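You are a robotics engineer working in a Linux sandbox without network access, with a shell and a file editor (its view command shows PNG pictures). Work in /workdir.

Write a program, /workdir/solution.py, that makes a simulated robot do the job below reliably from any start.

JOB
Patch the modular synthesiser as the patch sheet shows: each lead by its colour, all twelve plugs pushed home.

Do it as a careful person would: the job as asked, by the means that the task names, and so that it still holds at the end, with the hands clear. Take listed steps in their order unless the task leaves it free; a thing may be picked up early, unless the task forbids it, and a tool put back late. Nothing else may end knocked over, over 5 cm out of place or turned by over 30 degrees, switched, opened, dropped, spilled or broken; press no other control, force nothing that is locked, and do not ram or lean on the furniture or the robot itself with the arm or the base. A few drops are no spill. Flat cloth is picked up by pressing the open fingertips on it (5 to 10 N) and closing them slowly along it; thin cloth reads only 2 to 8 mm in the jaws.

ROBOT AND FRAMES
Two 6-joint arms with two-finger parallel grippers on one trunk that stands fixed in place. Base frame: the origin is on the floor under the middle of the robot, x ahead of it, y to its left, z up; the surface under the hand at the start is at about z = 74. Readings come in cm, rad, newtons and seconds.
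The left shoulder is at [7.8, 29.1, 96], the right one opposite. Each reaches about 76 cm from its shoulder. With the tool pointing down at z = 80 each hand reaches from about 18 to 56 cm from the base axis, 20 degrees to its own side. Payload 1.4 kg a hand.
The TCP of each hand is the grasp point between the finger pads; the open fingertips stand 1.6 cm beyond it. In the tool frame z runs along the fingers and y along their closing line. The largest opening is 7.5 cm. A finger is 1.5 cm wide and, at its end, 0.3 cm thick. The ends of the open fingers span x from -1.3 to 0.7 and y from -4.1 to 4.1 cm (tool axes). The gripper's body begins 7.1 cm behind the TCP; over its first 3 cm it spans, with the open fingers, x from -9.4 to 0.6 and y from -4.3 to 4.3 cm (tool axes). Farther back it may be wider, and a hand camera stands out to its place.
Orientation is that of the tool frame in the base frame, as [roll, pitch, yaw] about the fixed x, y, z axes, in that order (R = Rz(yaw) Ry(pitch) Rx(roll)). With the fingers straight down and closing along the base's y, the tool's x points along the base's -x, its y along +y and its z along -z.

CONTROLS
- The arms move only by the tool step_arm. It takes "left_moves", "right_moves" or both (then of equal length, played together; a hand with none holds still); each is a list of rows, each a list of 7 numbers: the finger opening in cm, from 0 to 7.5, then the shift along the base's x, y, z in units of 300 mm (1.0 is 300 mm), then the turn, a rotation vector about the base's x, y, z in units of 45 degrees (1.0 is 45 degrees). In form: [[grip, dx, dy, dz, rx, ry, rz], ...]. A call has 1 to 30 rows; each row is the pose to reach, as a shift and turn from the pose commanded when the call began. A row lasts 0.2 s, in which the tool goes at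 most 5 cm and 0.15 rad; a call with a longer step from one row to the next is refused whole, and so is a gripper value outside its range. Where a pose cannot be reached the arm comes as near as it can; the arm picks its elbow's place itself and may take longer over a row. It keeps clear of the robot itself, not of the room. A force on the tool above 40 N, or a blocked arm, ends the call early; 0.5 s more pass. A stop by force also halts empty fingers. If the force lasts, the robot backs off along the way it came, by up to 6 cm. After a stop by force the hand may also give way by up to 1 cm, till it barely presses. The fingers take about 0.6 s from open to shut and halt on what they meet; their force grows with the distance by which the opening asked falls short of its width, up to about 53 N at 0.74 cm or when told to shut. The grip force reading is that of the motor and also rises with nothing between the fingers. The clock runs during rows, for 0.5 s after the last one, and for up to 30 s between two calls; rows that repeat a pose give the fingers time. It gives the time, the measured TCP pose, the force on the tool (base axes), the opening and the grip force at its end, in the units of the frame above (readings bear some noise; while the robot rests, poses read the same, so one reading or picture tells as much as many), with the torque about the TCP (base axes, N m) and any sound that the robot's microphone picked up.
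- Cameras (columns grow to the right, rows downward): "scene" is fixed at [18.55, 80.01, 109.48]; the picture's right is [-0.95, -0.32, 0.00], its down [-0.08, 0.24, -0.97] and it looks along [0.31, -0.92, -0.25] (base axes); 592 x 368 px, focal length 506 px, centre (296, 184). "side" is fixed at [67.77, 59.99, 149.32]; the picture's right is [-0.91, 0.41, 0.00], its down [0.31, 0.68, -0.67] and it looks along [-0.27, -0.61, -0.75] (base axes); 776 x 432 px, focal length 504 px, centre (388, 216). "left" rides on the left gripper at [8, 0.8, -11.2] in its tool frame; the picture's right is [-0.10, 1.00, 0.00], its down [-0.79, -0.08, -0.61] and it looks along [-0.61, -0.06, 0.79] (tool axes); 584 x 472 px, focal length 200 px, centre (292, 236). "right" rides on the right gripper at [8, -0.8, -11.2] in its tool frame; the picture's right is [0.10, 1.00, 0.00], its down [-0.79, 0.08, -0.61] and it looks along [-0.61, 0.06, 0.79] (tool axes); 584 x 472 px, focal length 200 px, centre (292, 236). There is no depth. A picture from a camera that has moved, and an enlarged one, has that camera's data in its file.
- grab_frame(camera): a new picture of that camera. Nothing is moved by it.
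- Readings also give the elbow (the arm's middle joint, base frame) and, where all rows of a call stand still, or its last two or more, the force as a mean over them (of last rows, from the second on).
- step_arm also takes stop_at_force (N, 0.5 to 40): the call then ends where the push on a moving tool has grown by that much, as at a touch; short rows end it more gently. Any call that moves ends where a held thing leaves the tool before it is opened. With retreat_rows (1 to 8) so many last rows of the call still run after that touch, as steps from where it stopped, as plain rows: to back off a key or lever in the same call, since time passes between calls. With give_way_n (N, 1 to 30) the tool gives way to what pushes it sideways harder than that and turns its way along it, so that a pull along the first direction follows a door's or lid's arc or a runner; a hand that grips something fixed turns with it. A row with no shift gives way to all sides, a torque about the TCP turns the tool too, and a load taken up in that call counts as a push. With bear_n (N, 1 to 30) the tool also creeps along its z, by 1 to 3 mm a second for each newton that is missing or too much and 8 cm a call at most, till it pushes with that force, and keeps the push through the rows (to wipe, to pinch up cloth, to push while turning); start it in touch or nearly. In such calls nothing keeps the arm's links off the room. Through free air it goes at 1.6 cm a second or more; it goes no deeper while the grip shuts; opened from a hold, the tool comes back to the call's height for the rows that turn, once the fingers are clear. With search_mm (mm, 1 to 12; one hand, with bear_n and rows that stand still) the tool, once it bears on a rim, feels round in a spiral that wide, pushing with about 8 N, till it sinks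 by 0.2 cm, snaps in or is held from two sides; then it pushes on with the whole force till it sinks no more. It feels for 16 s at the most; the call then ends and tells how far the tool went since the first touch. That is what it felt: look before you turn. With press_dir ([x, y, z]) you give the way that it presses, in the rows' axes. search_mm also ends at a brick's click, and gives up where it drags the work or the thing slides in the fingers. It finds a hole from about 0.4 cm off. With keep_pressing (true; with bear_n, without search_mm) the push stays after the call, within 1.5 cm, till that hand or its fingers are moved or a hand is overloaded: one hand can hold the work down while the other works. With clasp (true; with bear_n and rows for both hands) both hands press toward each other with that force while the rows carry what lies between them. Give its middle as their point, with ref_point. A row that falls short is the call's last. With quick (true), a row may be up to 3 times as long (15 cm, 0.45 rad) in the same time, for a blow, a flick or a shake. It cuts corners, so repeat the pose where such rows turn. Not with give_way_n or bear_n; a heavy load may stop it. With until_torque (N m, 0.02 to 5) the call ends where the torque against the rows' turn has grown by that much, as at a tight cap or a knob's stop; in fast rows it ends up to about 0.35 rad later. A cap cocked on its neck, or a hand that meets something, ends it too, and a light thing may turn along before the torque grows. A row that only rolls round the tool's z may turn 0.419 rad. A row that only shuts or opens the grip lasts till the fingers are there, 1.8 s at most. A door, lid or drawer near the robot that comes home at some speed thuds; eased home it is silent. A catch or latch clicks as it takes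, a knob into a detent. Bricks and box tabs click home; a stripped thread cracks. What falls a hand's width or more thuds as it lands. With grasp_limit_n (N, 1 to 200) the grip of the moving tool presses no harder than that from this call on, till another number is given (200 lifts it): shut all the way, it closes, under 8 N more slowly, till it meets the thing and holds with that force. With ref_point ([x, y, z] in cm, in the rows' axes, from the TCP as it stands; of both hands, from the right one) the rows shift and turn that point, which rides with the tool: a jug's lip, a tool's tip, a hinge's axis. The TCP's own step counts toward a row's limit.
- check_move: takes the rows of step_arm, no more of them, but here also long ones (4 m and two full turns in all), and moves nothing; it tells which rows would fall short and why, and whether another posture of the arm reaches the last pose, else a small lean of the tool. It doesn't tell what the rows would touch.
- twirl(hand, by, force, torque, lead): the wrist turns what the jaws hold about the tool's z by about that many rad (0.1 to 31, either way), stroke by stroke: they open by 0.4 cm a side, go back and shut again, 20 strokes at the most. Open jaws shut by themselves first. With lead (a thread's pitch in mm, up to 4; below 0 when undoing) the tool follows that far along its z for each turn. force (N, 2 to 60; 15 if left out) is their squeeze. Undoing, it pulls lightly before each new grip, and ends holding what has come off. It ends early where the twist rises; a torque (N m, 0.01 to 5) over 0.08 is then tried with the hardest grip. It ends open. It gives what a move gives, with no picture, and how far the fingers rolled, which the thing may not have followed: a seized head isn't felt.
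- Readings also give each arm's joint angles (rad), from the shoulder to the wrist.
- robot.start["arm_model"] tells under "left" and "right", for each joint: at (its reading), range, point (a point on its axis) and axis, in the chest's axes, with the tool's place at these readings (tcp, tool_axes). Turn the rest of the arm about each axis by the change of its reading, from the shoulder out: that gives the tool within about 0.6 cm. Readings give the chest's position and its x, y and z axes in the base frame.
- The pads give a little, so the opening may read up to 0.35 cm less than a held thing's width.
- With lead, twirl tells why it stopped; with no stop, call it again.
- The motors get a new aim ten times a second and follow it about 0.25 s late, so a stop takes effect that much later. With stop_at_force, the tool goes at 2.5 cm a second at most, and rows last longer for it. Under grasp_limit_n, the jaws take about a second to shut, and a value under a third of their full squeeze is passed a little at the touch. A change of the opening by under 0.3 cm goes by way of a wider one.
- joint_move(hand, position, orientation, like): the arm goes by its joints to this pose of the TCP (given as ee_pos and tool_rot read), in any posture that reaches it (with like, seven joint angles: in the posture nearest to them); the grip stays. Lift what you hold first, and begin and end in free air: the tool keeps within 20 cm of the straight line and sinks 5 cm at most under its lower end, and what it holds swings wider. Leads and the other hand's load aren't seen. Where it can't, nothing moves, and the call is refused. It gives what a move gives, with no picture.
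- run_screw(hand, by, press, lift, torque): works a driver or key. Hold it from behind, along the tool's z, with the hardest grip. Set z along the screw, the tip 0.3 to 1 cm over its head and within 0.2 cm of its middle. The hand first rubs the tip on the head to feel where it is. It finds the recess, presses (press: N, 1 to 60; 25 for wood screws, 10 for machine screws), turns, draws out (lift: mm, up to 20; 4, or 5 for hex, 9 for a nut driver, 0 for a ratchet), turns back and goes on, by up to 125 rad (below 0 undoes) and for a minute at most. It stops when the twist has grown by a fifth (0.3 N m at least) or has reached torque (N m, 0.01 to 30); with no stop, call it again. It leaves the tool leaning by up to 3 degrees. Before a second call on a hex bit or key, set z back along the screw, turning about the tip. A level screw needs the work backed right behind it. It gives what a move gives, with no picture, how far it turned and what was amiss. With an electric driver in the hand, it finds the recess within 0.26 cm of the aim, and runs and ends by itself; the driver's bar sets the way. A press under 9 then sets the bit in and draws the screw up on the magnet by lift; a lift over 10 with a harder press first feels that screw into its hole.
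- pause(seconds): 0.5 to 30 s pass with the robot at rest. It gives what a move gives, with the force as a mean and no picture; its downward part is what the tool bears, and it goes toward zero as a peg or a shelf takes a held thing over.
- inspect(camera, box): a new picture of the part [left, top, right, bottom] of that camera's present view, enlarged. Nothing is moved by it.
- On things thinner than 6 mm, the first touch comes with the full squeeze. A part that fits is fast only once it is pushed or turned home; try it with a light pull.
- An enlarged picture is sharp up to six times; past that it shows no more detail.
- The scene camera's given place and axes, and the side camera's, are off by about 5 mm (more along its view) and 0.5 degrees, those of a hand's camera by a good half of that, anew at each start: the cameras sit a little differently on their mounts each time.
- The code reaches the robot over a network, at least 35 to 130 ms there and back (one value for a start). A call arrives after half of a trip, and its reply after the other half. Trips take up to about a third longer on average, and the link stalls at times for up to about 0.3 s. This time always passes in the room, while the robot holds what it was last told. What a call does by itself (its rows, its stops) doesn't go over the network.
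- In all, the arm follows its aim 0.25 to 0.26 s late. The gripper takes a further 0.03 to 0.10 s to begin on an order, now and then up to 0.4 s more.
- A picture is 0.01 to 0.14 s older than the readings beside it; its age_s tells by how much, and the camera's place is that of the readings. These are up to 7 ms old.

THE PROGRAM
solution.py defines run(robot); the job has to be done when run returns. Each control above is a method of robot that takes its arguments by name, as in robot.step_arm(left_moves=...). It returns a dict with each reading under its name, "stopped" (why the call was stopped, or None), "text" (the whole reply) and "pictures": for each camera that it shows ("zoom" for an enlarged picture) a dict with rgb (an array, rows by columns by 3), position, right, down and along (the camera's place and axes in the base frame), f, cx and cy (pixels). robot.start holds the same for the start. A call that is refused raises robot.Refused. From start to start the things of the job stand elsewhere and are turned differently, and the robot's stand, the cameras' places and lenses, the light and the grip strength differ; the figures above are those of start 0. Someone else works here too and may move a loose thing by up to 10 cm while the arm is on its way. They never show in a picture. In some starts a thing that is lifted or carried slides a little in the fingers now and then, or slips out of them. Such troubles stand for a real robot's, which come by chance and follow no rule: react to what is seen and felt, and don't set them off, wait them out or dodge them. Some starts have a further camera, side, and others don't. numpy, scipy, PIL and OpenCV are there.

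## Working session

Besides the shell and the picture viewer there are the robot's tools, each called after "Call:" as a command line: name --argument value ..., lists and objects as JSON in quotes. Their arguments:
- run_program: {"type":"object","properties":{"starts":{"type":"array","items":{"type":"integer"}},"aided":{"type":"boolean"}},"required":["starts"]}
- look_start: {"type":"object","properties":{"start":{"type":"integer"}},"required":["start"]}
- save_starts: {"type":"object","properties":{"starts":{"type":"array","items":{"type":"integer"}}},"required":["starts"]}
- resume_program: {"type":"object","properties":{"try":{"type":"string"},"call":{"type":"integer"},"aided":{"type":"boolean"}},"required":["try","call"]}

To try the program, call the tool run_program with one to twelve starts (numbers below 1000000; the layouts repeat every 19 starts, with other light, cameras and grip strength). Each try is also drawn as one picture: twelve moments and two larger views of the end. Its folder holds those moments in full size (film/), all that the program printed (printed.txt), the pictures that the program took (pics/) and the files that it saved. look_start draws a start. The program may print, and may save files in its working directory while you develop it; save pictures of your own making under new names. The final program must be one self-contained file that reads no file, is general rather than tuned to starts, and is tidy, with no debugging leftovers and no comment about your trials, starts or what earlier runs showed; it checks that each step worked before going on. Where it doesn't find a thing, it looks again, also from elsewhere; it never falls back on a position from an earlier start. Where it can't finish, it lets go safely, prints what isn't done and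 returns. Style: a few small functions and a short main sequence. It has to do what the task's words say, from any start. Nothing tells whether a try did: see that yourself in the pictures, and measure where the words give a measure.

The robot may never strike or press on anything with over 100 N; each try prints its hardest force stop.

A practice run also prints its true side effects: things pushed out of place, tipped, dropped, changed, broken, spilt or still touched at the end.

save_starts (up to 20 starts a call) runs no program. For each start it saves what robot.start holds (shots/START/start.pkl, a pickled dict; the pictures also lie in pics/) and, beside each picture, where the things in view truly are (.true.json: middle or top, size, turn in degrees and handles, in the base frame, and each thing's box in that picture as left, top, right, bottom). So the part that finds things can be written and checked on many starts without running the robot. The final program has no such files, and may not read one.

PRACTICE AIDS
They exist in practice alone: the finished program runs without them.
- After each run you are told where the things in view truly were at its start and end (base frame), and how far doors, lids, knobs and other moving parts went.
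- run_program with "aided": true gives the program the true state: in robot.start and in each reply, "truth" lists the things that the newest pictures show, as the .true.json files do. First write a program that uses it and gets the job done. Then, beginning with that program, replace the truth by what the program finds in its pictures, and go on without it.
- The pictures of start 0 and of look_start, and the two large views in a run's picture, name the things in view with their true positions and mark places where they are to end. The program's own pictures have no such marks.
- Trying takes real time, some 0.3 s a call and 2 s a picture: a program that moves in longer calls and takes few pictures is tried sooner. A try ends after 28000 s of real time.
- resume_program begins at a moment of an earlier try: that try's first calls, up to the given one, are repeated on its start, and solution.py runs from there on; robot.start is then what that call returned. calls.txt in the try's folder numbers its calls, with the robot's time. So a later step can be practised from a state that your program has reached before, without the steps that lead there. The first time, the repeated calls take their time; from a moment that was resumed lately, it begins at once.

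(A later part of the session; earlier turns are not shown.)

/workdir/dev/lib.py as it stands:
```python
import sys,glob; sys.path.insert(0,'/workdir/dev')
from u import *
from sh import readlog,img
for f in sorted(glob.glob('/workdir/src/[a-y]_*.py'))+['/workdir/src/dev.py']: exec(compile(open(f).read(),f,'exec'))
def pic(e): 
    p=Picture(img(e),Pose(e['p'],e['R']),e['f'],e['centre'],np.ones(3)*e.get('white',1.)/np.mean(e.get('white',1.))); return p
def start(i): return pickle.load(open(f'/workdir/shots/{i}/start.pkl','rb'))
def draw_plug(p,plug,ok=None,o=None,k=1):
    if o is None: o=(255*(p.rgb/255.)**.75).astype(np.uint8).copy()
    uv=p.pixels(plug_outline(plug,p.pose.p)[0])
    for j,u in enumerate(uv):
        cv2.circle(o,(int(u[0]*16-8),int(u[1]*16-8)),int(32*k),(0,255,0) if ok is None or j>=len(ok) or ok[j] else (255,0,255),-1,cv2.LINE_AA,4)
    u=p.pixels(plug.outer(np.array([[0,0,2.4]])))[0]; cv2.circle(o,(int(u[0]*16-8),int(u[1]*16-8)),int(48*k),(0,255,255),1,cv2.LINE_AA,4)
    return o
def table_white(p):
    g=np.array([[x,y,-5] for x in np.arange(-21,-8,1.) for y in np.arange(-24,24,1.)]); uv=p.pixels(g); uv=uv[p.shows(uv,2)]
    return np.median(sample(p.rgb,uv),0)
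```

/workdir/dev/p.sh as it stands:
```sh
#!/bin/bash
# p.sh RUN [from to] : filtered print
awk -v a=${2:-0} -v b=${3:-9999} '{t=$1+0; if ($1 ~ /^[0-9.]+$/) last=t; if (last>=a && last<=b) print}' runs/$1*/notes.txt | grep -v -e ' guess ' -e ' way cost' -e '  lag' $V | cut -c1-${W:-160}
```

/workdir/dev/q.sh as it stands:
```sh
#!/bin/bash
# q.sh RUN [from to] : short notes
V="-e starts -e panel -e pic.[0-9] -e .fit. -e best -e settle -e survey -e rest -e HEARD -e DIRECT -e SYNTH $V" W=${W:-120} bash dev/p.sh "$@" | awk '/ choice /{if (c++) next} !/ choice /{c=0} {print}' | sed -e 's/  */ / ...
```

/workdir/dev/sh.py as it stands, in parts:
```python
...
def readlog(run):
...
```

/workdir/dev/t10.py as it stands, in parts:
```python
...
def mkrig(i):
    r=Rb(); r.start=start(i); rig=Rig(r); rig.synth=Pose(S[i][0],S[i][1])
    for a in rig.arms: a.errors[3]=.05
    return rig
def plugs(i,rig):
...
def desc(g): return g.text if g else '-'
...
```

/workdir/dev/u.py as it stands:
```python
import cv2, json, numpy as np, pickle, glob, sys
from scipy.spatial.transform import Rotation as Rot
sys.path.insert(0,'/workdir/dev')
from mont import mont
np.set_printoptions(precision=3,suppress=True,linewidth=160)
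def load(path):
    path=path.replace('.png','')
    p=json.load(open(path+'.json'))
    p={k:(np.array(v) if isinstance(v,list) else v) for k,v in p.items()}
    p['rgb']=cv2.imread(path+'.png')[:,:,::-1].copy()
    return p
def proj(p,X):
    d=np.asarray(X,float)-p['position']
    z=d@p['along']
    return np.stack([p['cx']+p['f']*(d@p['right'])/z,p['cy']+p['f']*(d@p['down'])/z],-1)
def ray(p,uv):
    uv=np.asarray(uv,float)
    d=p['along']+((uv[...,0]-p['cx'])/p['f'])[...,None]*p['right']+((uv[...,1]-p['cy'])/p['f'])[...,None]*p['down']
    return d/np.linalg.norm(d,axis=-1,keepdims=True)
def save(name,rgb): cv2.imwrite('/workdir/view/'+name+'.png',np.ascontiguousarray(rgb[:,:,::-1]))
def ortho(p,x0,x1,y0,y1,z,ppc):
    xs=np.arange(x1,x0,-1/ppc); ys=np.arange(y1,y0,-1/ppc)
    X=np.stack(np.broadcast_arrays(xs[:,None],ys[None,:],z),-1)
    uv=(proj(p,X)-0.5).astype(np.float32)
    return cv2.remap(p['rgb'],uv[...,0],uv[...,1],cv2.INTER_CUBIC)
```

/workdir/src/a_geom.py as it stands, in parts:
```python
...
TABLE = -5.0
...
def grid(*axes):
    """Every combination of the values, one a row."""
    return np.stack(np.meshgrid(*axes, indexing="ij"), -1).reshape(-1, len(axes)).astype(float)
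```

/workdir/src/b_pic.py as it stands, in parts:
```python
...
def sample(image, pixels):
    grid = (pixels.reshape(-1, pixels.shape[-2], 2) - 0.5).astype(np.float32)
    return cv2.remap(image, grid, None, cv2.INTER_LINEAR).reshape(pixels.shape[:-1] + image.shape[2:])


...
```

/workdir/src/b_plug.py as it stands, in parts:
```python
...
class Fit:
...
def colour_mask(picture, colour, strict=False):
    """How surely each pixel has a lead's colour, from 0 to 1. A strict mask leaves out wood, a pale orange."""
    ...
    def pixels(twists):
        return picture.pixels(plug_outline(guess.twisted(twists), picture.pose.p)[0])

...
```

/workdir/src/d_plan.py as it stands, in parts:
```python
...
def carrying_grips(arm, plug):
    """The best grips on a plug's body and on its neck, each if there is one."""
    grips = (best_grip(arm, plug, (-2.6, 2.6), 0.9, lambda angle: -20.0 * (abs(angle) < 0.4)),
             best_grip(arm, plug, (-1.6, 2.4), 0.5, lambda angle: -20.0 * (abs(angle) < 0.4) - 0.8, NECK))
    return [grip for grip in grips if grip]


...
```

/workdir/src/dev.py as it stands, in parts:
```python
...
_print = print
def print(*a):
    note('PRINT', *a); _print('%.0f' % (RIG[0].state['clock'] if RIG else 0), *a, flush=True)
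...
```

```bash
cd /workdir; cat dev/t73.py; cat dev/t10.py | head -60; cat dev/mock.py | head -80
```

```text
exec(open('/workdir/dev/t10.py').read().split("if __name__")[0])
def note(*a): pass
def plan_nudge(arm, plug, inset=1.3, h=0.45):
    rng=arm.rig.random
    n=20000
    z=unit(rng.uniform([-0.2,-1,-1],[1,1,-1],(n,3)))
    R=pointing(0*z,z).R@turn(np.outer(rng.uniform(-np.pi,np.pi,n),Z))
    tip=np.r_[plug.p[0]-inset,plug.p[1],TABLE+h]
    tools=Pose(tip-R@FINGERTIP,R)
    m=joint_margin(arm.joints_for(tools)); tools=tools[m>0.0][:1500]; m=m[m>0][:1500]
    if not len(m): return
    g=clearances(arm,tools,0)[:,TIPS:].min(1)
    k=np.argmax(g+2*np.minimum(m,.1)); t=tools[k]
    _print('   ',arm.hand,inset,'gap %.2f margin %.2f'%(g[k],m[k]),'z',t.R[:,2],'x',t.R[:,0],'cam',arm.camera(t).p,'end margin %.2f'%joint_margin(arm.joints_for(t.shifted(3.5*X))))
for i in map(int,sys.argv[1:]):
    rig=mkrig(i)
    for c,P in plugs(i,rig).items():
        for p in P:
            if 8<p.p[0]<13.2:
                _print(i,c,p.p)
                for a in rig.arms:
                    for inset in (1.3,.9): plan_nudge(a,p,inset)
exec(open('/workdir/dev/lib.py').read())
import time
S=pickle.load(open('dev/synths.pkl','rb'))
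class Rb: pass
def mkrig(i):
    r=Rb(); r.start=start(i); rig=Rig(r); rig.synth=Pose(S[i][0],S[i][1])
    for a in rig.arms: a.errors[3]=.05
    return rig
def plugs(i,rig):
    st=rig.robot.start; T={}
    for cam in st['pictures']:
        for t in json.load(open(f'shots/{i}/pics/000_{cam}.true.json'))['things']:
            if 'plug' in t['name']: T[(t['name'][:-5],tuple(t['centre']))]=t['yaw']
    out={}
    for (n,c),yaw in T.items(): out.setdefault(n,[]).append(rig.synth.inner(np.array([c]))[0])
    for cam in st['pictures']:
        for t in json.load(open(f'shots/{i}/pics/000_{cam}.true.json'))['things']:
            if t['name'] in('orange patch lead','green patch lead'):
                a,b=rig.synth.inner(np.unique(np.array(t['corners']),axis=0)); out[t['name'].split()[0]]=[a+2.2*unit(a-b),b+2.2*unit(b-a)]
    return {n:[pointing(a,a-b) for a,b in (v,v[::-1])] for n,v in out.items() if len(v)==2}
def desc(g): return g.text if g else '-'
if __name__=='__main__':
  for i in range(19):
    rig=mkrig(i); line=[]; t=time.time()
    for c,P in plugs(i,rig).items():
        if c not in sys.argv[1:]: continue
        G=[g for a in rig.arms for j in LEADS[c][2:] for g in inserting_grips(a,P,j)]
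        g=max([g for g in G if g],key=lambda g:g.merit,default=None)
        s=c[0]+':'+desc(g)
        if not g:
            G=[carrying_grip(a,p) for a in rig.arms for p in P]; g=max([g for g in G if g],key=lambda g:g.merit,default=None); s+='CARRY '+desc(g)
        line.append(s.ljust(72))
    print(i,' | '.join(sorted(line)),round(time.time()-t,1))
# smoke test: perfect arms, vision replaced by a toy world.  mock.py [extra.py] layouts...
exec(open('/workdir/dev/t10.py').read().split("if __name__")[0])
import copy,traceback,os
os.chdir('/workdir')
for a in sys.argv[1:]:
    if a.endswith('.py'): exec(compile(open(a).read(),a,'exec'))
def dump(d): pass
def keep(*a): pass
def note(*a):
    if '-v' in sys.argv and not any(k in str(a[0]) for k in ('short','settle','fit','best','way','panel','starts','rest')): _print('%6.1f'%RIG[0].state['clock'],*a)
WATCH=False
class Mock:
    class Refused(Exception): pass
    def __init__(s,i):
        s.i=i; s.start=start(i); s.st={k:v for k,v in s.start.items() if k!='pictures'}; s.st['text']=''; s.st['stopped']=None
        s.P={h:Pose(np.array(s.st[h+'_ee_pos']),Rotation.from_euler('xyz',s.st[h+'_tool_rot']).as_matrix()) for h in HANDS}; s.low=9
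    def grab_frame(s,camera): return dict(pictures={camera:s.start['pictures'][camera]})
    def inspect(s,camera,box):
        p=dict(s.start['pictures'][camera]); l,t,r,b=box; W=p['rgb'].shape[1]; k=W/(r-l)
        assert 0<=l<r<=W and 0<=t<b<=p['rgb'].shape[0],box
        p.update(rgb=cv2.resize(p['rgb'][t:b,l:r],None,fx=k,fy=k,interpolation=cv2.INTER_CUBIC),f=p['f']*k,cx=(p['cx']-l)*k,cy=(p['cy']-t)*k)
        return dict(pictures=dict(zoom=p))
    def joint_move(s,**k): _print('JOINT MOVE'); return s.st
    def step_arm(s,left_moves=None,right_moves=None,**o):
        h,M=('left',left_moves) if left_moves else ('right',right_moves); M=np.array(M); assert len(M)<=30
        P0=s.P[h]; last=P0; rig=RIG[0]; stack=[f.name for f in traceback.extract_stack()]; worst=0,None
        for m in M:
            P=P0.twisted(np.r_[m[4:]*np.pi/4,m[1:4]*30]); t=last.twist_to(P); last=P
            if norm(t[:3])>.15 or norm(t[3:])>5: _print('ROW TOO LONG',t,stack[-5:]); raise s.Refused('row')
            if rig.synth and rig.busy and not {'enter','push_home','leave_plug'}&set(stack):
                T=rig.synth.inverse()@P
                c=clearances(rig.busy,T[None],rig.busy.opening,stand=24,spare=None)[0,TIPS:].min()
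                if c<worst[0] and not any(norm(T.p-JACKS[j])<8 for j in rig.seated): worst=c,T.p
        if worst[0]<-.5: _print('   COLLISION %.2f'%worst[0],worst[1],stack[-6:-3])
        s.P[h]=P; s.st=dict(s.st); s.st['clock']+=.7+.2*len(M); s.st.pop('heard',0)
        q0=joint_angles(h,Pose(np.array(s.st[h+'_ee_pos']),Rotation.from_euler('xyz',s.st[h+'_tool_rot']).as_matrix()))
        q=joint_angles(h,P); q=q-np.clip(q-q0,-SLACK,SLACK); P=arm_chain(h,q)[2]
        if stack[-3] in('enter','push_home') or stack[-4] in('enter','push_home') and stack[-3]=='steer': P=RIG[0].busy.reading().shifted(-.7*Z*(stack[-4]!='push_home'))
        s.st[h+'_ee_pos']=P.p; s.st[h+'_tool_rot']=Rotation.from_matrix(P.R).as_euler('xyz'); s.st[h+'_gripper_width']=max(M[-1,0],WIDTH[0])
        if 'push_home' in stack: s.st['heard']='snap'
        return s.st
def look(self):
    self.looks+=1; return Picture(self.lens.rgb,self.camera(),self.lens.f,self.lens.centre),True
Arm.look=look
W={}; WIDTH=[1.06]
_take=take
def take(grip,plug): WIDTH[0]=grip.width; _take(grip,plug)
def guess_plugs(picture,colour):
    rig=RIG[0]
    if not W:
        W.update(plugs(rig.robot.i,rig))
        for c,x in (('red',-21),('yellow',-18),('blue',-15),('purple',-10)):
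            h=LEADS[c][1]/2+2.2; W.setdefault(c,[pointing(np.array([x,-3+k*h,-4.4]),k*Y) for k in (1,-1)])
    js=rig.jacks_of(colour)
    if js and len(W[colour])==2:
        J=JACKS[js[0]]; far=max(W[colour],key=lambda p:norm(p.p-LAST[0])); d=unit((far.p-J)*[1,1,0]); p=J+d*min(LEADS[colour][1]-7,norm(far.p-J)); p[0]=min(p[0],-7.5); p[2]=-3.7; W[colour]=[pointing(p,d-.4*Z)]
    return [p for p in W[colour] if picture.shows(picture.pixels(p.p[None]))[0] and (box_distance(p.p+np.linspace(0,.5,30)[:,None]*(picture.pose.p-p.p),*CASE)>0).all()]
LAST=[0]
def locate_plug(arm,colour,rough,seen_before=False):
    if seen_before: LAST[0]=rough.p
    return rough
def fit_plug(picture,colour,guess,prior,visible=None): return Fit(guess,prior/4,np.ones(34))
_ld=lay_down
def lay_down(grip,c):
    r=best_place(grip,c)[0]; _ld(grip,c)
    W[c]=[r]+([] if RIG[0].jacks_of(c) else [pointing(r.p-(LEADS[c][1]+4.4)*r.R[:,2],-r.R[:,2])])
def note_leads(rig,picture):
    guess_plugs(picture,'red')
    for c in LEADS:
        P=np.linspace(W[c][0].p,W[c][-1].p,50); rig.lying[c]=P[P[:,0]<-6.3]
for i in [int(a) for a in sys.argv[1:] if a.isdigit()]:
    RIG.clear(); W.clear(); t=time.time(); _print('#### layout',i)
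    try: run(Mock(i))
    except SystemExit: pass
    _print('cpu %.0f'%(time.time()-t),'clock %.0f'%RIG[0].state['clock'])
```

```bash
cd /workdir; cat > dev/t80.py <<'E'
# worth of chosen inserting grips vs outcome
import sys,glob,re
def sq(s): return re.sub(r'\[ ','[',re.sub(r' \]',']',re.sub(' +',' ',s))).strip()
R=[]
for d in sorted(sum((glob.glob(f'/workdir/runs/{r}*') for r in sys.argv[1:]),[])):
    L=open(d+'/notes.txt').read().split('\n'); ch=None
    for i,l in enumerate(L):
        b=l[7:]
        if b.startswith('  choice') and not L[i-1][7:].startswith('  choice'): ch=sq(b); t=l[:7]; ex=''
        if ch and b.startswith('AGAIN'): ex+=' AGAIN'
        if ch and b.startswith('  CYCLE') and not b.startswith('  CYCLE 0'): ex+=' C'
        if ch and (b.startswith('SEATED') or b.startswith('PRINT')):
            if 'None' not in ch: R.append((float(ch.split()[1]),d[-3:],t,ch[7:],'ok'+ex if b.startswith('SEATED') else sq(b)[6:]))
            ch=None
import numpy as np
W=np.array([r[0] for r in R]); ok=np.array([r[4].startswith('ok') for r in R])
for lo,hi in ((-9,3),(3,4),(4,4.5),(4.5,5),(5,6),(6,7),(7,20)): m=(W>=lo)&(W<hi); print(lo,hi,m.sum(),ok[m].sum())
for r in sorted(R):
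    if r[0]<4.5 or not r[4].startswith('ok'): print(*r[1:3],re.sub(r'skew0 |fault0.00 ','',r[3]),r[4][-40:])
E
python3 dev/t80.py 020 017
```

```text
-9 3 4 1
3 4 11 8
4 4.5 3 3
4.5 5 11 10
5 6 33 30
6 7 57 57
7 20 33 32
t95 1016.9  1.8 r phi63 tilt-23 e0.46 aside-0.40 gap0.31 fault0.02 m2.2 FILTER CUTOFF [-6.42 -18.29 -3.47] ok
t97  761.6  2.0 l phi68 tilt18 e0.38 aside0.40 gap0.35 m2.0 LFO SINE [-6.59 -1.74 -4.37]  the jaws didn't close on the plug alone
t97  153.3  2.8 l phi68 tilt-37 e0.60 aside-0.40 gap0.61 m1.6 FILTER OUT [-6.34 -10.53 -3.67] orange: the plug has turned in the jaws
t97 1075.4  2.9 l phi25 tilt29 e0.75 aside0.26 gap0.72 m3.1 ENV GATE [-15.25 -21.12 -3.63]  the yellow plug isn't where it was seen
t97  850.3  3.1 r phi68 tilt-22 e0.35 aside-0.14 gap0.68 m3.1 AMP LEVEL [-10.61 -10.22 -4.4] le: the right arm was held up on its way
100  447.1  3.2 r phi68 tilt20 e0.51 aside-0.24 gap0.32 m2.0 OSC PULSE [-11.84 15.88 -4.4] ok
105  487.5  3.3 l phi68 tilt12 e0.60 aside0.02 gap0.70 m3.7 OSC PULSE [-12.67 15.03 -4.4]  the jaws didn't close on the plug alone
t98  107.8  3.5 l phi67 tilt9 e0.47 aside-0.14 gap1.08 m5.1 FILTER OUT [-13.05 3.29 -4.39] ok
100  191.2  3.6 r phi68 tilt-21 e0.60 aside-0.40 gap0.63 m3.9 FILTER OUT [-7.94 -4.23 -3.46] ok
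102  211.8  3.7 l phi68 tilt32 e0.60 aside0.39 gap0.65 m2.5 OSC PITCH [-6.7 11.55 -3.69] ok
103  544.7  3.7 r phi68 tilt-20 e0.43 aside0.27 gap0.30 m3.4 FILTER CUTOFF [-10.24 -20.29 -4.09] ok
t95  355.0  3.7 r phi68 tilt21 e0.53 aside-0.27 gap0.30 m3.7 AMP IN [-10.18 -24.21 -4.11] ok
106  408.3  3.9 r phi68 tilt0 e0.75 aside0.01 gap1.81 m4.5 OSC PULSE [-14.09 12.67 -3.83] ok
t95  994.5  3.9 l phi66 tilt-30 e0.54 aside-0.40 gap0.75 m2.7 FILTER CUTOFF [-6.38 -18.73 -3.1]  the jaws didn't close on the plug alone
t99  455.8  3.9 r phi68 tilt15 e0.62 aside-0.19 gap0.68 m3.8 OSC PULSE [-12.73 14.68 -4.13] ok
103  272.0  4.0 l phi67 tilt-9 e0.60 aside-0.40 gap0.30 m4.0 SEQ PITCH [-4.41 23.76 -3.56] ok
t95 1194.2  4.0 l phi56 tilt1 e0.64 aside-0.03 gap0.74 m4.0 OSC PULSE [-3.79 15.96 0.68] ok
101  270.6  4.3 l phi65 tilt-1 e0.71 aside0.01 gap0.70 m6.1 SEQ PITCH [-12.92 15.59 -3.82] ok
t96  784.5  4.9 r phi68 tilt23 e0.61 aside0.40 gap0.69 m3.7 ENV OUT [-8.33 11.62 -4.12] le: the right arm was held up on its way
t97 1190.2  5.2 l phi68 tilt21 e0.60 aside0.38 gap0.68 m4.0 LFO SINE [-10.02 0.32 -4.26]  the jaws didn't close on the plug alone
101  166.8  5.6 r phi68 tilt4 e0.72 aside-0.06 gap0.70 m6.0 FILTER OUT [-9.21 -2.12 -3.18]  the jaws didn't close on the plug alone
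t96  675.5  5.7 r phi41 tilt-11 e0.75 aside0.15 gap1.60 m5.9 LFO SINE [-8.87 5.21 -2.89] : the green plug isn't where it was seen
t97  218.4  7.4 l phi48 tilt0 e0.75 aside-0.00 gap12.34 m6.4 FILTER OUT [-13.13 -11.69 9.]  the orange plug isn't where it was seen
```

```bash
cd /workdir; python3 dev/takes.py 020 | cut -c1-220
```

```text
00 43.2 #9 l phi128 tilt0 skew41 e0.58 aside-0.05 gap0.64 m3.5 [14.5 17.75 -4.4] pp [0.08 0.09 0.09] [0.15 -0.11 -0.01] => width 1.05 [0.64 0.23 0.05]
00 90.1 #24 NECK l phi125 tilt-14 skew28 e0.57 aside0.16 gap0.46 m1.4 [10.49 6.25 -4.4] p  => plug isn't where it was seen
00 120.3 #33 r phi131 tilt-14 skew-27 e0.38 aside0.16 gap1.31 m2.5 [18.62 -19.88 -4.4] p [0.03 -0.01 0.26] [-0.01 0.33 0.01] => width 1.06 [0.05 0.25 0.14]
01 39.4 #9 r phi129 tilt-13 skew-11 e0.40 aside0.14 gap0.79 m3.1 [15.24 -13.57 -4.4] pUpp [-0.18 -0.14 -0.07] [0.11 0.17 0.16] => width 1.06 [0.18 0.16 0.28]
01 96.6 #25 r phi126 tilt-13 skew-40 e0.31 aside0.13 gap0.93 m1.9 [21.3 -20.45 -4.4] pUpp [0.11 -0.14 -0.66] [0.61 0.31 0.1] => width 1.01 [0.58 0.42 0.02]
01 177.1 #46 r phi68 tilt4 skew0 e0.72 aside-0.06 gap0.70 m6.0 FILTER OUT [-9.21 -2.12 -3.18] p [0.18 -0.01 0.27] [-0.16 -0.05 -0.21] => dth 0.55 [-0.21 -0.08 -0.35]
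02 27.7 #8 l phi-81 tilt0 skew0 e0.59 aside-0.03 gap1.65 m4.7 [12.34 17.1 -4.4] p [-0.04 0. -0.11] [0.18 -0.04 0.1] => width 1.07 [0.13 -0.08 0.1]
02 70.3 #22 l phi-95 tilt0 skew0 e0.60 aside-0.06 gap0.73 fault0.01 [15.92 4.51 -4.4] p [0.12 0.04 0.03] [0.08 -0.11 0.01] => idth 1.05 [-0.24 -0.14 0.03]
03 40.1 #8 r phi123 tilt-17 skew-29 e0.30 aside0.22 gap0.74 fault0.01 [18.17 -15.71 -4.4] pUpp [0.07 -0.17 -0.2] [0.23 0.39 0.08] => width 1.07 [0.49 0.29 0.32]
03 89.5 #22 r phi128 tilt-11 skew-51 e0.26 aside-0.26 gap0.74 m0.7 [21.95 -8.76 -4.4] Upp [-0.07 0.02 -0.27] [0.35 -0.02 -0.09] => idth 0.0 [-0.13 -0.23 -0.67]
03 120.0 #31 r phi125 tilt-11 skew-51 e0.26 aside-0.20 gap0.69 fault0.01 [23.87 -9.55 -4.4] Upp [0.13 0.18 0.05] [0.11 -0.02 -0.01] => idth 1.08 [-0.03 -0.04 -0.1]
04 50.6 #9 l phi123 tilt10 skew24 e0.39 aside-0.23 gap0.32 m1.6 [13.71 13.66 -4.4] pp [0.05 0.07 0.15] [0.12 -0.19 0.1] => width 1.03 [0.24 -0.25 0.37]
04 112.0 #23 r phi124 tilt-5 skew-49 e0.47 aside0.01 gap0.85 m2.6 [14.07 -25.81 -4.4] pUpp [0.15 -0.2 0.47] [0.43 0.36 0.09] => width 1.05 [0.76 -0.06 0.27]
05 27.9 #7 r phi-98 tilt21 skew0 e0.31 aside0.18 gap0.69 m2.0 [13.65 -13.05 -4.4] p [-0.17 0.03 -0.06] [0.37 0.21 -0.] => width 1.04 [0.24 0.19 -0.02]
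05 79.8 #24 r phi131 tilt-24 skew-24 e0.12 aside0.09 gap0.67 m-0.2 [19.53 -5.24 -4.4] Upp [-0.1 0.03 -0.03] [0.27 0.03 -0.09] => idth 1.04 [0.15 -0.02 -0.06]
05 497.9 #114 l phi68 tilt12 skew0 e0.60 aside0.02 gap0.70 m3.7 OSC PULSE [-12.67 15.03 -4.4] p [-0.08 0.01 -0.19] [0.06 0.16 -1.52] => dth 0.02 [-0.27 -0.18 -1.81]
06 33.4 #7 r phi122 tilt-11 skew-18 e0.40 aside0.21 gap0.84 m2.9 [14.13 -8.97 -4.4] p [0.12 0.03 -0.11] [-0.11 0.11 0.35] => width 1.04 [0.08 0.12 0.44]
06 81.5 #22 r phi129 tilt-10 skew-33 e0.43 aside0.11 gap0.75 fault0.02 [16.94 -7.54 -4.4] p [-0.03 0.03 -0.25] [0.49 0.15 0.27] => width 1.06 [0.44 0.12 0.29]
95 38.5 #6 NECK l phi119 tilt11 skew1 e0.49 aside-0.39 gap-0.06 fault0.06 [10.84 7.65 -4.36] p [-0.37 0.38 -0.39] [-1.04 -0.21 -0.77] => width 0.01 [-0.6 -0.35 0.]
95 69.7 #14 NECK l phi121 tilt14 skew-3 e0.38 aside-0.37 gap-0.08 fault0.08 [10.75 7.78 -4.32] p [0.16 0.16 -0.34] [-0.95 0.02 -0.49] => idth 0.0 [-0.38 -0.08 -0.13]
95 107.1 #23 NECK l phi124 tilt15 skew-6 e0.37 aside-0.27 gap-0.23 fault0.23 [10.6 7.88 -4.34] p [-0.15 0.19 -0.1] [-0.97 0.21 -0.44] => width 0.0 [-0.17 0.06 0.33]
95 135.5 #30 l phi120 tilt14 skew-7 e0.43 aside-0.40 gap-0.20 fault0.20 [10.74 7.94 -4.37] p [0.3 -0.02 -1.22] [-1.1 -0.06 -1.13] => idth 0.0 [-0.88 -0.12 -0.85]
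95 166.3 #41 l phi131 tilt2 skew43 e0.54 aside-0.04 gap0.77 m3.3 [16.31 13.96 -4.4] p [0.11 -0.14 0.12] [-0.26 -0.19 0.01] => width 1.02 [0.23 0.27 0.15]
95 218.7 #54 NECK l phi120 tilt10 skew5 e0.46 aside-0.34 gap-0.01 m-0.6 [11.1 7.92 -4.38] pUpp [0.01 0.14 -0.06] [-0.53 -0.06 -0.71] => width 0.03 [0.29 -0.2 -0.16]
95 248.9 #62 NECK l phi120 tilt14 skew-5 e0.30 aside-0.39 gap0.01 m-1.2 [10.76 8.07 -4.37] p [-0.4 0. 0.24] [-0.51 -0.09 -0.5] => width 0.0 [-0.03 -0.08 0.32]
95 283.2 #70 l phi110 tilt22 skew3 e0.29 aside-0.26 gap1.04 m2.2 [14.4 7.87 -4.4] p [-0.07 -0.12 -0.19] [0.04 0.08 -0.04] => width 1.06 [0.23 0. 0.16]
95 864.4 #188 l phi-63 tilt0 skew-46 e0.57 aside0.02 gap0.69 fault0.31 [0.68 14.73 0.58] p [-0.2 0.16 -0.16] [0.02 -0.13 0.01] => idth 1.39 [0.56 -0.13 -0.02]
95 892.9 #199 NECK l phi-26 tilt0 skew3 e0.64 aside0.01 gap1.01 m3.3 [-1.06 13.91 0.59] p  => plug isn't where it was seen
95 1010.2 #224 l phi66 tilt-30 skew0 e0.54 aside-0.40 gap0.75 m2.7 FILTER CUTOFF [-6.38 -18.73 -3.1] pUpp [0.07 0.17 -0.15] [0.55 -0.3 0.92] => width 0.0 [0.58 -0.32 1.02]
96 37.9 #8 l phi136 tilt13 skew9 e0.42 aside-0.18 gap0.59 m2.6 [14.64 7.09 -4.36] Upp [-0.04 0.02 -0.26] [0.12 -0.01 0.12] => width 1.07 [0.47 -0.12 0.31]
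96 91.7 #23 l phi130 tilt3 skew40 e0.54 aside0.00 gap1.49 fault0.01 [18.15 17.43 -4.4] pUpp [0.09 -0.08 0.39] [0.43 -0.12 0.32] => width 1.06 [0.98 0.25 0.43]
96 682.8 #153 r phi41 tilt-11 skew0 e0.75 aside0.15 gap1.60 m5.9 LFO SINE [-8.87 5.21 -2.89] p  => plug isn't where it was seen
97 38.8 #12 l phi-53 tilt0 skew0 e0.59 aside-0.00 gap1.33 m4.8 [12.84 -10.22 -4.4] p [-0.11 -0.06 -0.03] [-0.09 -0.01 0.21] => width 1.03 [0.02 -0.02 0.21]
97 85.3 #28 l phi-97 tilt0 skew2 e0.58 aside0.01 gap1.90 m4.7 [13.78 19.54 -4.4] p [-0. -0.02 0.09] [0.12 -0.29 0.11] => width 1.1 [-0.15 -0.3 0.13]
97 223.4 #62 l phi48 tilt0 skew0 e0.75 aside-0.00 gap12.34 m6.4 FILTER OUT [-13.13 -11.69 9.] p  => plug isn't where it was seen
97 557.6 #156 l phi-36 tilt0 skew0 e0.45 aside0.01 gap0.78 m4.0 [-3.98 -12.5 0.6] Upp  => plug isn't where it was seen
97 576.6 #166 l phi138 tilt0 skew0 e0.65 aside0.00 gap1.03 m4.9 [-4.15 -12.17 0.75] p  => plug isn't where it was seen
97 598.5 #173 l phi-35 tilt0 skew0 e0.13 aside-0.01 gap0.82 m2.5 [-3.73 -12.69 0.25] Upp  => plug isn't where it was seen
97 746.2 #206 r phi57 tilt-5 skew-50 e0.59 aside-0.39 gap0.65 m2.5 [-1.03 -19.84 0.47] pUpp [0.11 -0.02 0.04] [0.03 0.14 -0.] => dth 0.01 [-0.11 -0.12 -0.06]
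97 780.6 #213 l phi68 tilt18 skew0 e0.38 aside0.40 gap0.35 m2.0 LFO SINE [-6.59 -1.74 -4.37] p [-0.14 -0.2 0.27] [0.2 0.02 -0.3] => width 0.0 [-0.17 0.21 -0.51]
97 842.5 #229 NECK l phi114 tilt27 skew28 e0.11 aside0.40 gap0.76 fault0.18 [-5.64 -0.93 -4.4] Upp [-0.13 -0.08 -0.11] [0.09 -0.18 -0.01] => width 0.0 [0.16 -0.35 0.76]
97 1089.7 #312 l phi25 tilt29 skew0 e0.75 aside0.26 gap0.72 m3.1 ENV GATE [-15.25 -21.12 -3.63] Upp  => plug isn't where it was seen
97 1159.2 #334 ENV GATE l phi64 tilt0 skew0 e0.75 aside0.00 gap1.15 m3.2 Upp [0.06 -0.08 -0.1] [0.05 0.05 -0.12] => width 0.0 [0.01 0.07 -0.15]
97 1199.8 #350 l phi68 tilt21 skew0 e0.60 aside0.38 gap0.68 m4.0 LFO SINE [-10.02 0.32 -4.26] p [0.14 0.09 -0.2] [0.53 0.27 -1.28] => width 0.0 [0.15 -0.19 -1.45]
98 32.5 #7 r phi113 tilt-8 skew0 e0.50 aside0.40 gap0.47 fault0.01 [11.53 -12.66 -4.39] p [0.03 -0.04 -0.17] [0.35 0.06 0.25] => width 1.05 [0.41 0.07 0.27]
98 78.7 #21 r phi128 tilt0 skew-37 e0.59 aside-0.02 gap1.36 m3.7 [15.18 -20.02 -4.4] p [0.01 0.04 0.13] [0.34 0.01 0.23] => width 1.06 [0.2 0.06 0.24]
99 37.4 #7 l phi129 tilt8 skew0 e0.47 aside-0.11 gap0.55 m3.3 [12.09 12.13 -4.37] p [0.23 0.05 0.37] [-0.1 -0.25 0.01] => width 1.03 [0.02 -0.28 0.12]
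99 91.5 #21 l phi140 tilt1 skew19 e0.57 aside0.03 gap0.67 m3.5 [15.26 5.73 -4.4] Upp [-0.07 -0.05 0.2] [0.27 -0.21 0.18] => width 1.01 [0.38 -0.2 0.16]
```

```bash
cd /workdir; V="-e short -e way -e place" bash dev/q.sh 020_start95 0 40; cat dev/multi.py; for d in runs/020_*; do echo -n "${d: -3}: "; awk '/===== fetch/{if(n)printf "%s ", s; s=$4":"; n=1} / found /{s=s"f"} / choice /{if(!c){s=s"."}; c=1} !/ choice /{c=0} /===== plug_in/{exit} END{print s}' $d/notes.txt; done
```

```text
 8.8 ===== fetch orange 0
 15.5 lying {'orange': 0, 'red': 75, 'yellow': 93, 'blue': 100, 'green': 0, 'purple': 99}
 22.9 found orange [10.84 7.65 -4.36] [-0.01 1. -0.]
 22.9 choice -2.0 NECK l phi119 tilt11 skew1 e0.49 aside-0.39 gap-0.06 fault0.06 m-1.4 None [10.84 7.65 -4.36]
 22.9 closeview 1.0
 29.3 close orange [10.84 7.65 -4.4] [-0.02 1. -0.]
 38.5 width 0.01 [-0.6 -0.35 0.]
#!/usr/bin/env python3
# multi.py RUNPREFIX start:idx ... montage over runs
import sys; sys.path.insert(0,'/workdir/dev')
exec(open('/workdir/dev/lib.py').read())
C={}; ims=[]; names=[]
for a in sys.argv[2:]:
    s,ii=a.split(':')
    L=C.setdefault(s,None) or readlog(f'{sys.argv[1]}_start{s}'); C[s]=L
    for i in map(int,ii.split(',')):
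        p=pic(L[i]); o=(255*(p.rgb/255.)**.7).astype(np.uint8).copy()
        for f in L[i]['fits'][-1:]: draw_plug(p,Pose(*f['plug']),f['ok'],o,1.2)
        o=cv2.resize(o,None,fx=584/o.shape[1],fy=584/o.shape[1],interpolation=cv2.INTER_AREA)
        ims.append(o); names.append(f"{s}:{i} {L[i]['tag']} {L[i]['clock']:.0f}s")
n=len(ims); cols=min(n,2 if n==4 else 3 if n<=6 else 4 if n<=12 else 5 if n<=20 else 6)
save('a',mont(ims,cols,min(1,1700/584/cols),names))
100: orange:fff. orange:ff green:ff.. green:ff. green:ff
101: orange:fff. orange:ff green:ff. green:ff
102: orange:fff. orange:ff green:fff. green:ff
103: orange:ff. orange:ff green:ff. green:ff. green:ff
104: orange:fff. orange:ff green:ff. green:ff
105: orange:ff. orange:ff green:ffff. green:ff
106: orange:ff. orange:ff green:ffff. green:ff
t95: orange:f. orange:f. orange:f. orange:f. green: green:fff. green:ff
t96: orange:ff. orange:ff green:ff. green:ff
t97: orange:ff... orange:ff green:ff. green:ff
t98: orange:ff. orange:ff green:ff. green:ff
t99: orange:ff. orange:ff green:ff. green:ff
```

```bash
cd /workdir; grep -n -e "pic " -e guess -e best -e survey runs/020_start95/notes.txt | head -16 | cut -c1-170; python3 dev/multi.py 020 95:3,4,11,12
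```

```text
9:   8.8 pic 0 scene  real 10
13:   8.8 survey left [-16.   0.  26.] ['9.5', '9.2'] [-17.5    1.97  32.76]
19:  15.5 pic 1 left  real 17
22:  15.5 survey left [ 2.  0. 26.] ['10.3', '9.9'] [-1.29  0.2  25.09]
26:  22.9 pic 2 left  real 24
28:  22.9 guess orange 0.68 [10.84  7.36 -4.4 ] [0. 1. 0.]
29:  22.9 pic 3 left  real 25
30:  22.9 guess orange 0.94 [10.87  7.61 -4.4 ] [0. 1. 0.]
33:  22.9   best orange 5.9 31.1 [10.84  7.65 -4.36] [-0.01  1.   -0.  ]
45:  29.3 pic 4 left  real 32
47:  29.3 pic 5 left  real 34
48:  29.3 guess orange 0.93 [10.86  7.44 -4.4 ] [0. 1. 0.]
51:  29.3   best orange 5.5 31.0 [10.84  7.65 -4.43] [-0.02  1.   -0.  ]
69:  38.5 pic 6 side took real 49
76:  42.5 pic 7 side trouble real 55
78:  42.5 survey left [-18.16   6.79  26.61] ['10.2', '9.2'] [-17.91   6.64  28.53]
```

View /workdir/view/a.png

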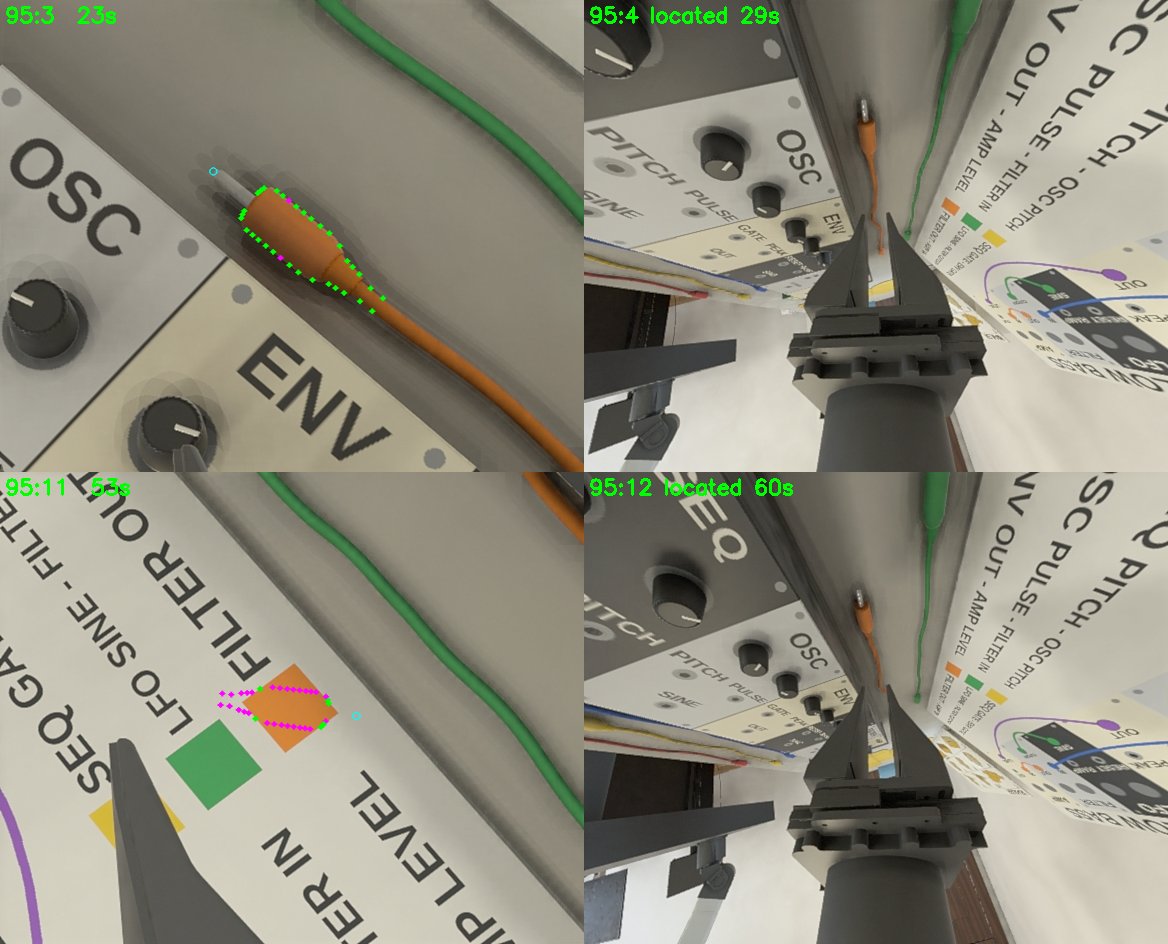

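```bash
cd /workdir; python3 dev/multi.py 020 95:2,9 ; cat > dev/t81.py <<'E'
exec(open('/workdir/dev/t10.py').read().split("if __name__")[0])
def note(*a): pass
for i in map(int,sys.argv[1:]):
    rig=mkrig(i)
    for c,P in plugs(i,rig).items():
        if c not in ('orange','green'): continue
        for p in P:
            G=[g for a in rig.arms for g in carrying_grips(a,p)]; g=max(G,key=lambda g:g.merit,default=None)
            _print(i,c,p.p[:2],desc(g))
E
python3 dev/t81.py 0 3 4 5
```

```text
0 green [ 16.21 -14.15] r phi136 tilt-4 skew-42 e0.21 aside-0.21 gap0.33 fault0.00 m0.5
0 green [16.55 14.25] l phi141 tilt-1 skew42 e0.59 aside0.05 gap0.83 fault0.00 m3.5
0 orange [11.11  7.91] NECK l phi128 tilt19 skew-8 e0.60 aside-0.30 gap-0.13 fault0.14 m-1.8
0 orange [ 11.51 -18.49] r phi134 tilt-17 skew0 e0.40 aside0.40 gap-0.07 fault0.07 m-1.0
3 green [ 15.49 -20.76] r phi122 tilt-14 skew-5 e0.39 aside0.09 gap1.55 fault0.00 m3.0
3 green [16.45  7.64] l phi138 tilt7 skew25 e0.45 aside-0.03 gap0.78 fault0.00 m3.2
3 orange [ 11.88 -13.36] r phi112 tilt-8 skew0 e0.46 aside0.17 gap0.53 fault0.00 m3.3
3 orange [12.97 12.94] NECK l phi124 tilt14 skew3 e0.46 aside-0.25 gap0.69 fault0.00 m2.6
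4 green [15.65  6.91] l phi136 tilt10 skew8 e0.45 aside-0.12 gap1.28 fault0.00 m3.6
4 green [ 15.83 -21.52] r phi130 tilt0 skew-43 e0.60 aside-0.02 gap0.92 fault0.00 m3.6
4 orange [ 11.32 -13.  ] NECK r phi113 tilt-12 skew0 e0.48 aside0.36 gap0.30 fault0.00 m1.0
4 orange [12.58 13.37] l phi127 tilt7 skew3 e0.48 aside-0.18 gap0.85 fault0.00 m3.8
5 green [9.48 2.98] -
5 green [ 16.28 -24.45] r phi-59 tilt20 skew-1 e0.31 aside0.26 gap0.82 fault0.00 m2.5
5 orange [11.64 -9.06] NECK r phi127 tilt-18 skew13 e0.42 aside0.24 gap0.34 fault0.00 m1.1
5 orange [15.05 17.08] l phi136 tilt-1 skew36 e0.59 aside0.03 gap0.89 fault0.00 m3.7
```

View /workdir/view/a.png

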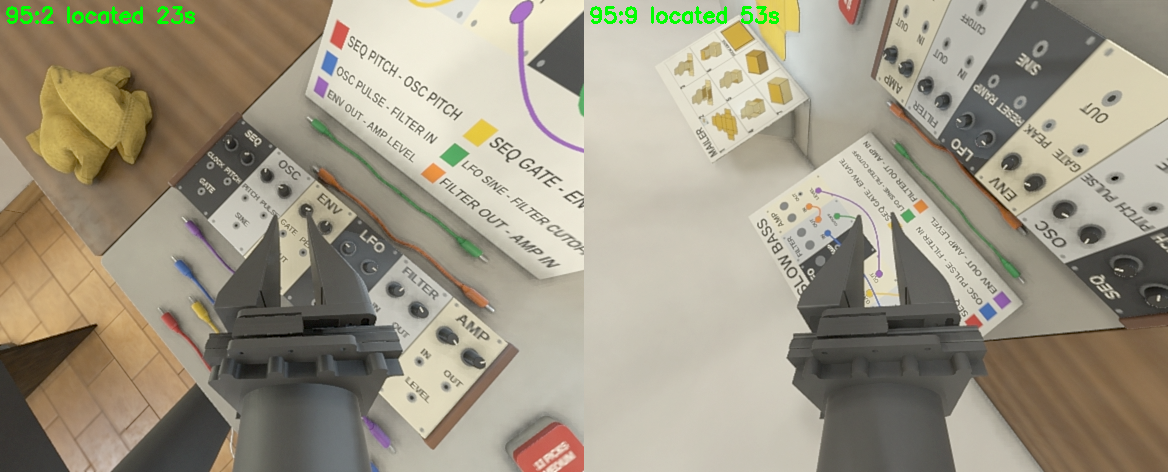

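```bash
cd /workdir; cat dev/lib.py | head -50; python3 dev/multi.py 020 95:6,14,23,30,54,70; V="-e way -e place" ; awk '$1>29 && $1<39' runs/020_start95/notes.txt | grep -v -e fit -e starts | cut -c1-150 | sed 's/  */ /g' | tail -22
```

```text
import sys,glob; sys.path.insert(0,'/workdir/dev')
from u import *
from sh import readlog,img
for f in sorted(glob.glob('/workdir/src/[a-y]_*.py'))+['/workdir/src/dev.py']: exec(compile(open(f).read(),f,'exec'))
def pic(e): 
    p=Picture(img(e),Pose(e['p'],e['R']),e['f'],e['centre'],np.ones(3)*e.get('white',1.)/np.mean(e.get('white',1.))); return p
def start(i): return pickle.load(open(f'/workdir/shots/{i}/start.pkl','rb'))
def draw_plug(p,plug,ok=None,o=None,k=1):
    if o is None: o=(255*(p.rgb/255.)**.75).astype(np.uint8).copy()
    uv=p.pixels(plug_outline(plug,p.pose.p)[0])
    for j,u in enumerate(uv):
        cv2.circle(o,(int(u[0]*16-8),int(u[1]*16-8)),int(32*k),(0,255,0) if ok is None or j>=len(ok) or ok[j] else (255,0,255),-1,cv2.LINE_AA,4)
    u=p.pixels(plug.outer(np.array([[0,0,2.4]])))[0]; cv2.circle(o,(int(u[0]*16-8),int(u[1]*16-8)),int(48*k),(0,255,255),1,cv2.LINE_AA,4)
    return o
def table_white(p):
    g=np.array([[x,y,-5] for x in np.arange(-21,-8,1.) for y in np.arange(-24,24,1.)]); uv=p.pixels(g); uv=uv[p.shows(uv,2)]
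    return np.median(sample(p.rgb,uv),0)
 29.3 panel 167 266 119 124 doubt 4.3 [ 0.1 0.46 -0.58] [-0.4 0.12 -0.18]
 29.3 pic 5 left real 34
 29.3 guess orange 0.93 [10.86 7.44 -4.4 ] [0. 1. 0.]
 29.3 best orange 5.5 31.0 [10.84 7.65 -4.43] [-0.02 1. -0. ]
 29.3 close orange [10.84 7.65 -4.4 ] [-0.02 1. -0. ]
 31.5 lag [ 1.1 2.5 -1.9 6.5 -1.2 0.8] [-4.6, 1.2, 0.1]
 31.5 rest [-0.69 21.82 -7.27 45.18 -0.97 -3.01]
 32.3 short [-0.67 16.11 -2.85 11.12 -1.16 -3.94] slack [ 6.13 12.9 10.2 5.41 8.55 7.36]
 32.3 settle 0 [-0.55 0.05 -0.93] [0.22 1.48 0.07]
 33.3 lag [ 0.9 -0.1 3.5 0.8 -0.7 -1. ] [3.7, -0.4, 2.9]
 33.3 rest [ -1.56 -14.06 41.5 -0.57 2.59 0.7 ]
 34.2 lag [ 0.9 -0.1 3.4 0.9 -0.7 -1. ] [3.5, -0.5, 2.0]
 34.2 short [ -1.56 -14.04 40.69 0.24 2.59 0.7 ] slack [ 5.89 12.3 9.6 5.44 8.16 7.25]
 34.2 settle 1 [-0.71 0.12 -0.52] [ 0.5 1.44 -0.08]
 35.2 lag [-0.2 -0.8 1.7 2.8 1. -0.9] [0.7, -0.5, 2.6]
 35.2 short [ 4.68 1.83 6.11 11.26 -0.32 1.54] slack [ 5.29 12.02 10.2 6.04 8.12 7.02]
 35.2 settle 2 [-0.37 0.38 -0.39] [0.26 1.03 0.18]
 37.4 lag [-0.1 2.7 3.9 8.8 1.8 -1.8] [-1.4, 0.3, 5.1]
 37.4 settle P [-1.04 -0.21 -0.77] [ 0.37 2.63 -0.37]
 38.5 lag [-0.1 1.3 5.8 5.6 1.5 -1.8] [4.4, -0.4, 7.8]
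 38.5 width 0.01 [-0.6 -0.35 0. ]
 38.5 pic 6 side took real 49
```

View /workdir/view/a.png

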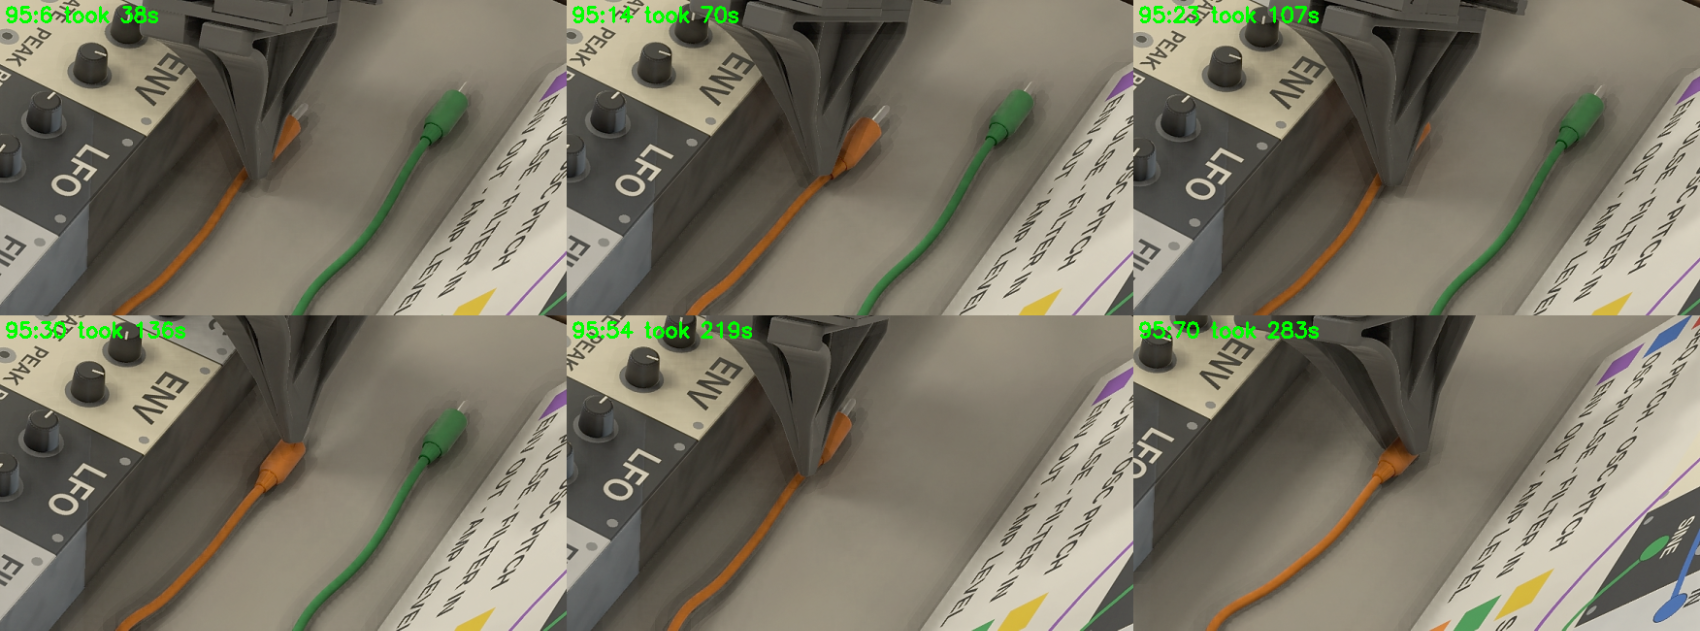

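```bash
cd /workdir; cat > dev/t82.py <<'E'
exec(open('/workdir/dev/lib.py').read())
def note(*a): pass
L=readlog('020_start95'); ims=[]
for i in (2,9):
    p=pic(L[i]); 
    g=grid(np.arange(20,5,-.04),np.arange(24,-24,-.04),[TABLE+.2]); uv=p.pixels(g).reshape(375,-1,2)
    ims.append(sample(p.rgb,uv)); 
    for st in (True,False): ims.append(np.uint8(255*np.dstack([sample(colour_mask(p,'orange',st),uv)]*3)))
    _print(p.white)
for im in ims:
    for x in (8,10,12,14): im[int((20-x)/.04),::6]=(0,255,255)
save('a',np.vstack([im[100:330] for im in ims]))
E
python3 dev/t82.py
```

```text
[1.08 1.03 0.89]
[1.06 1.03 0.91]
```

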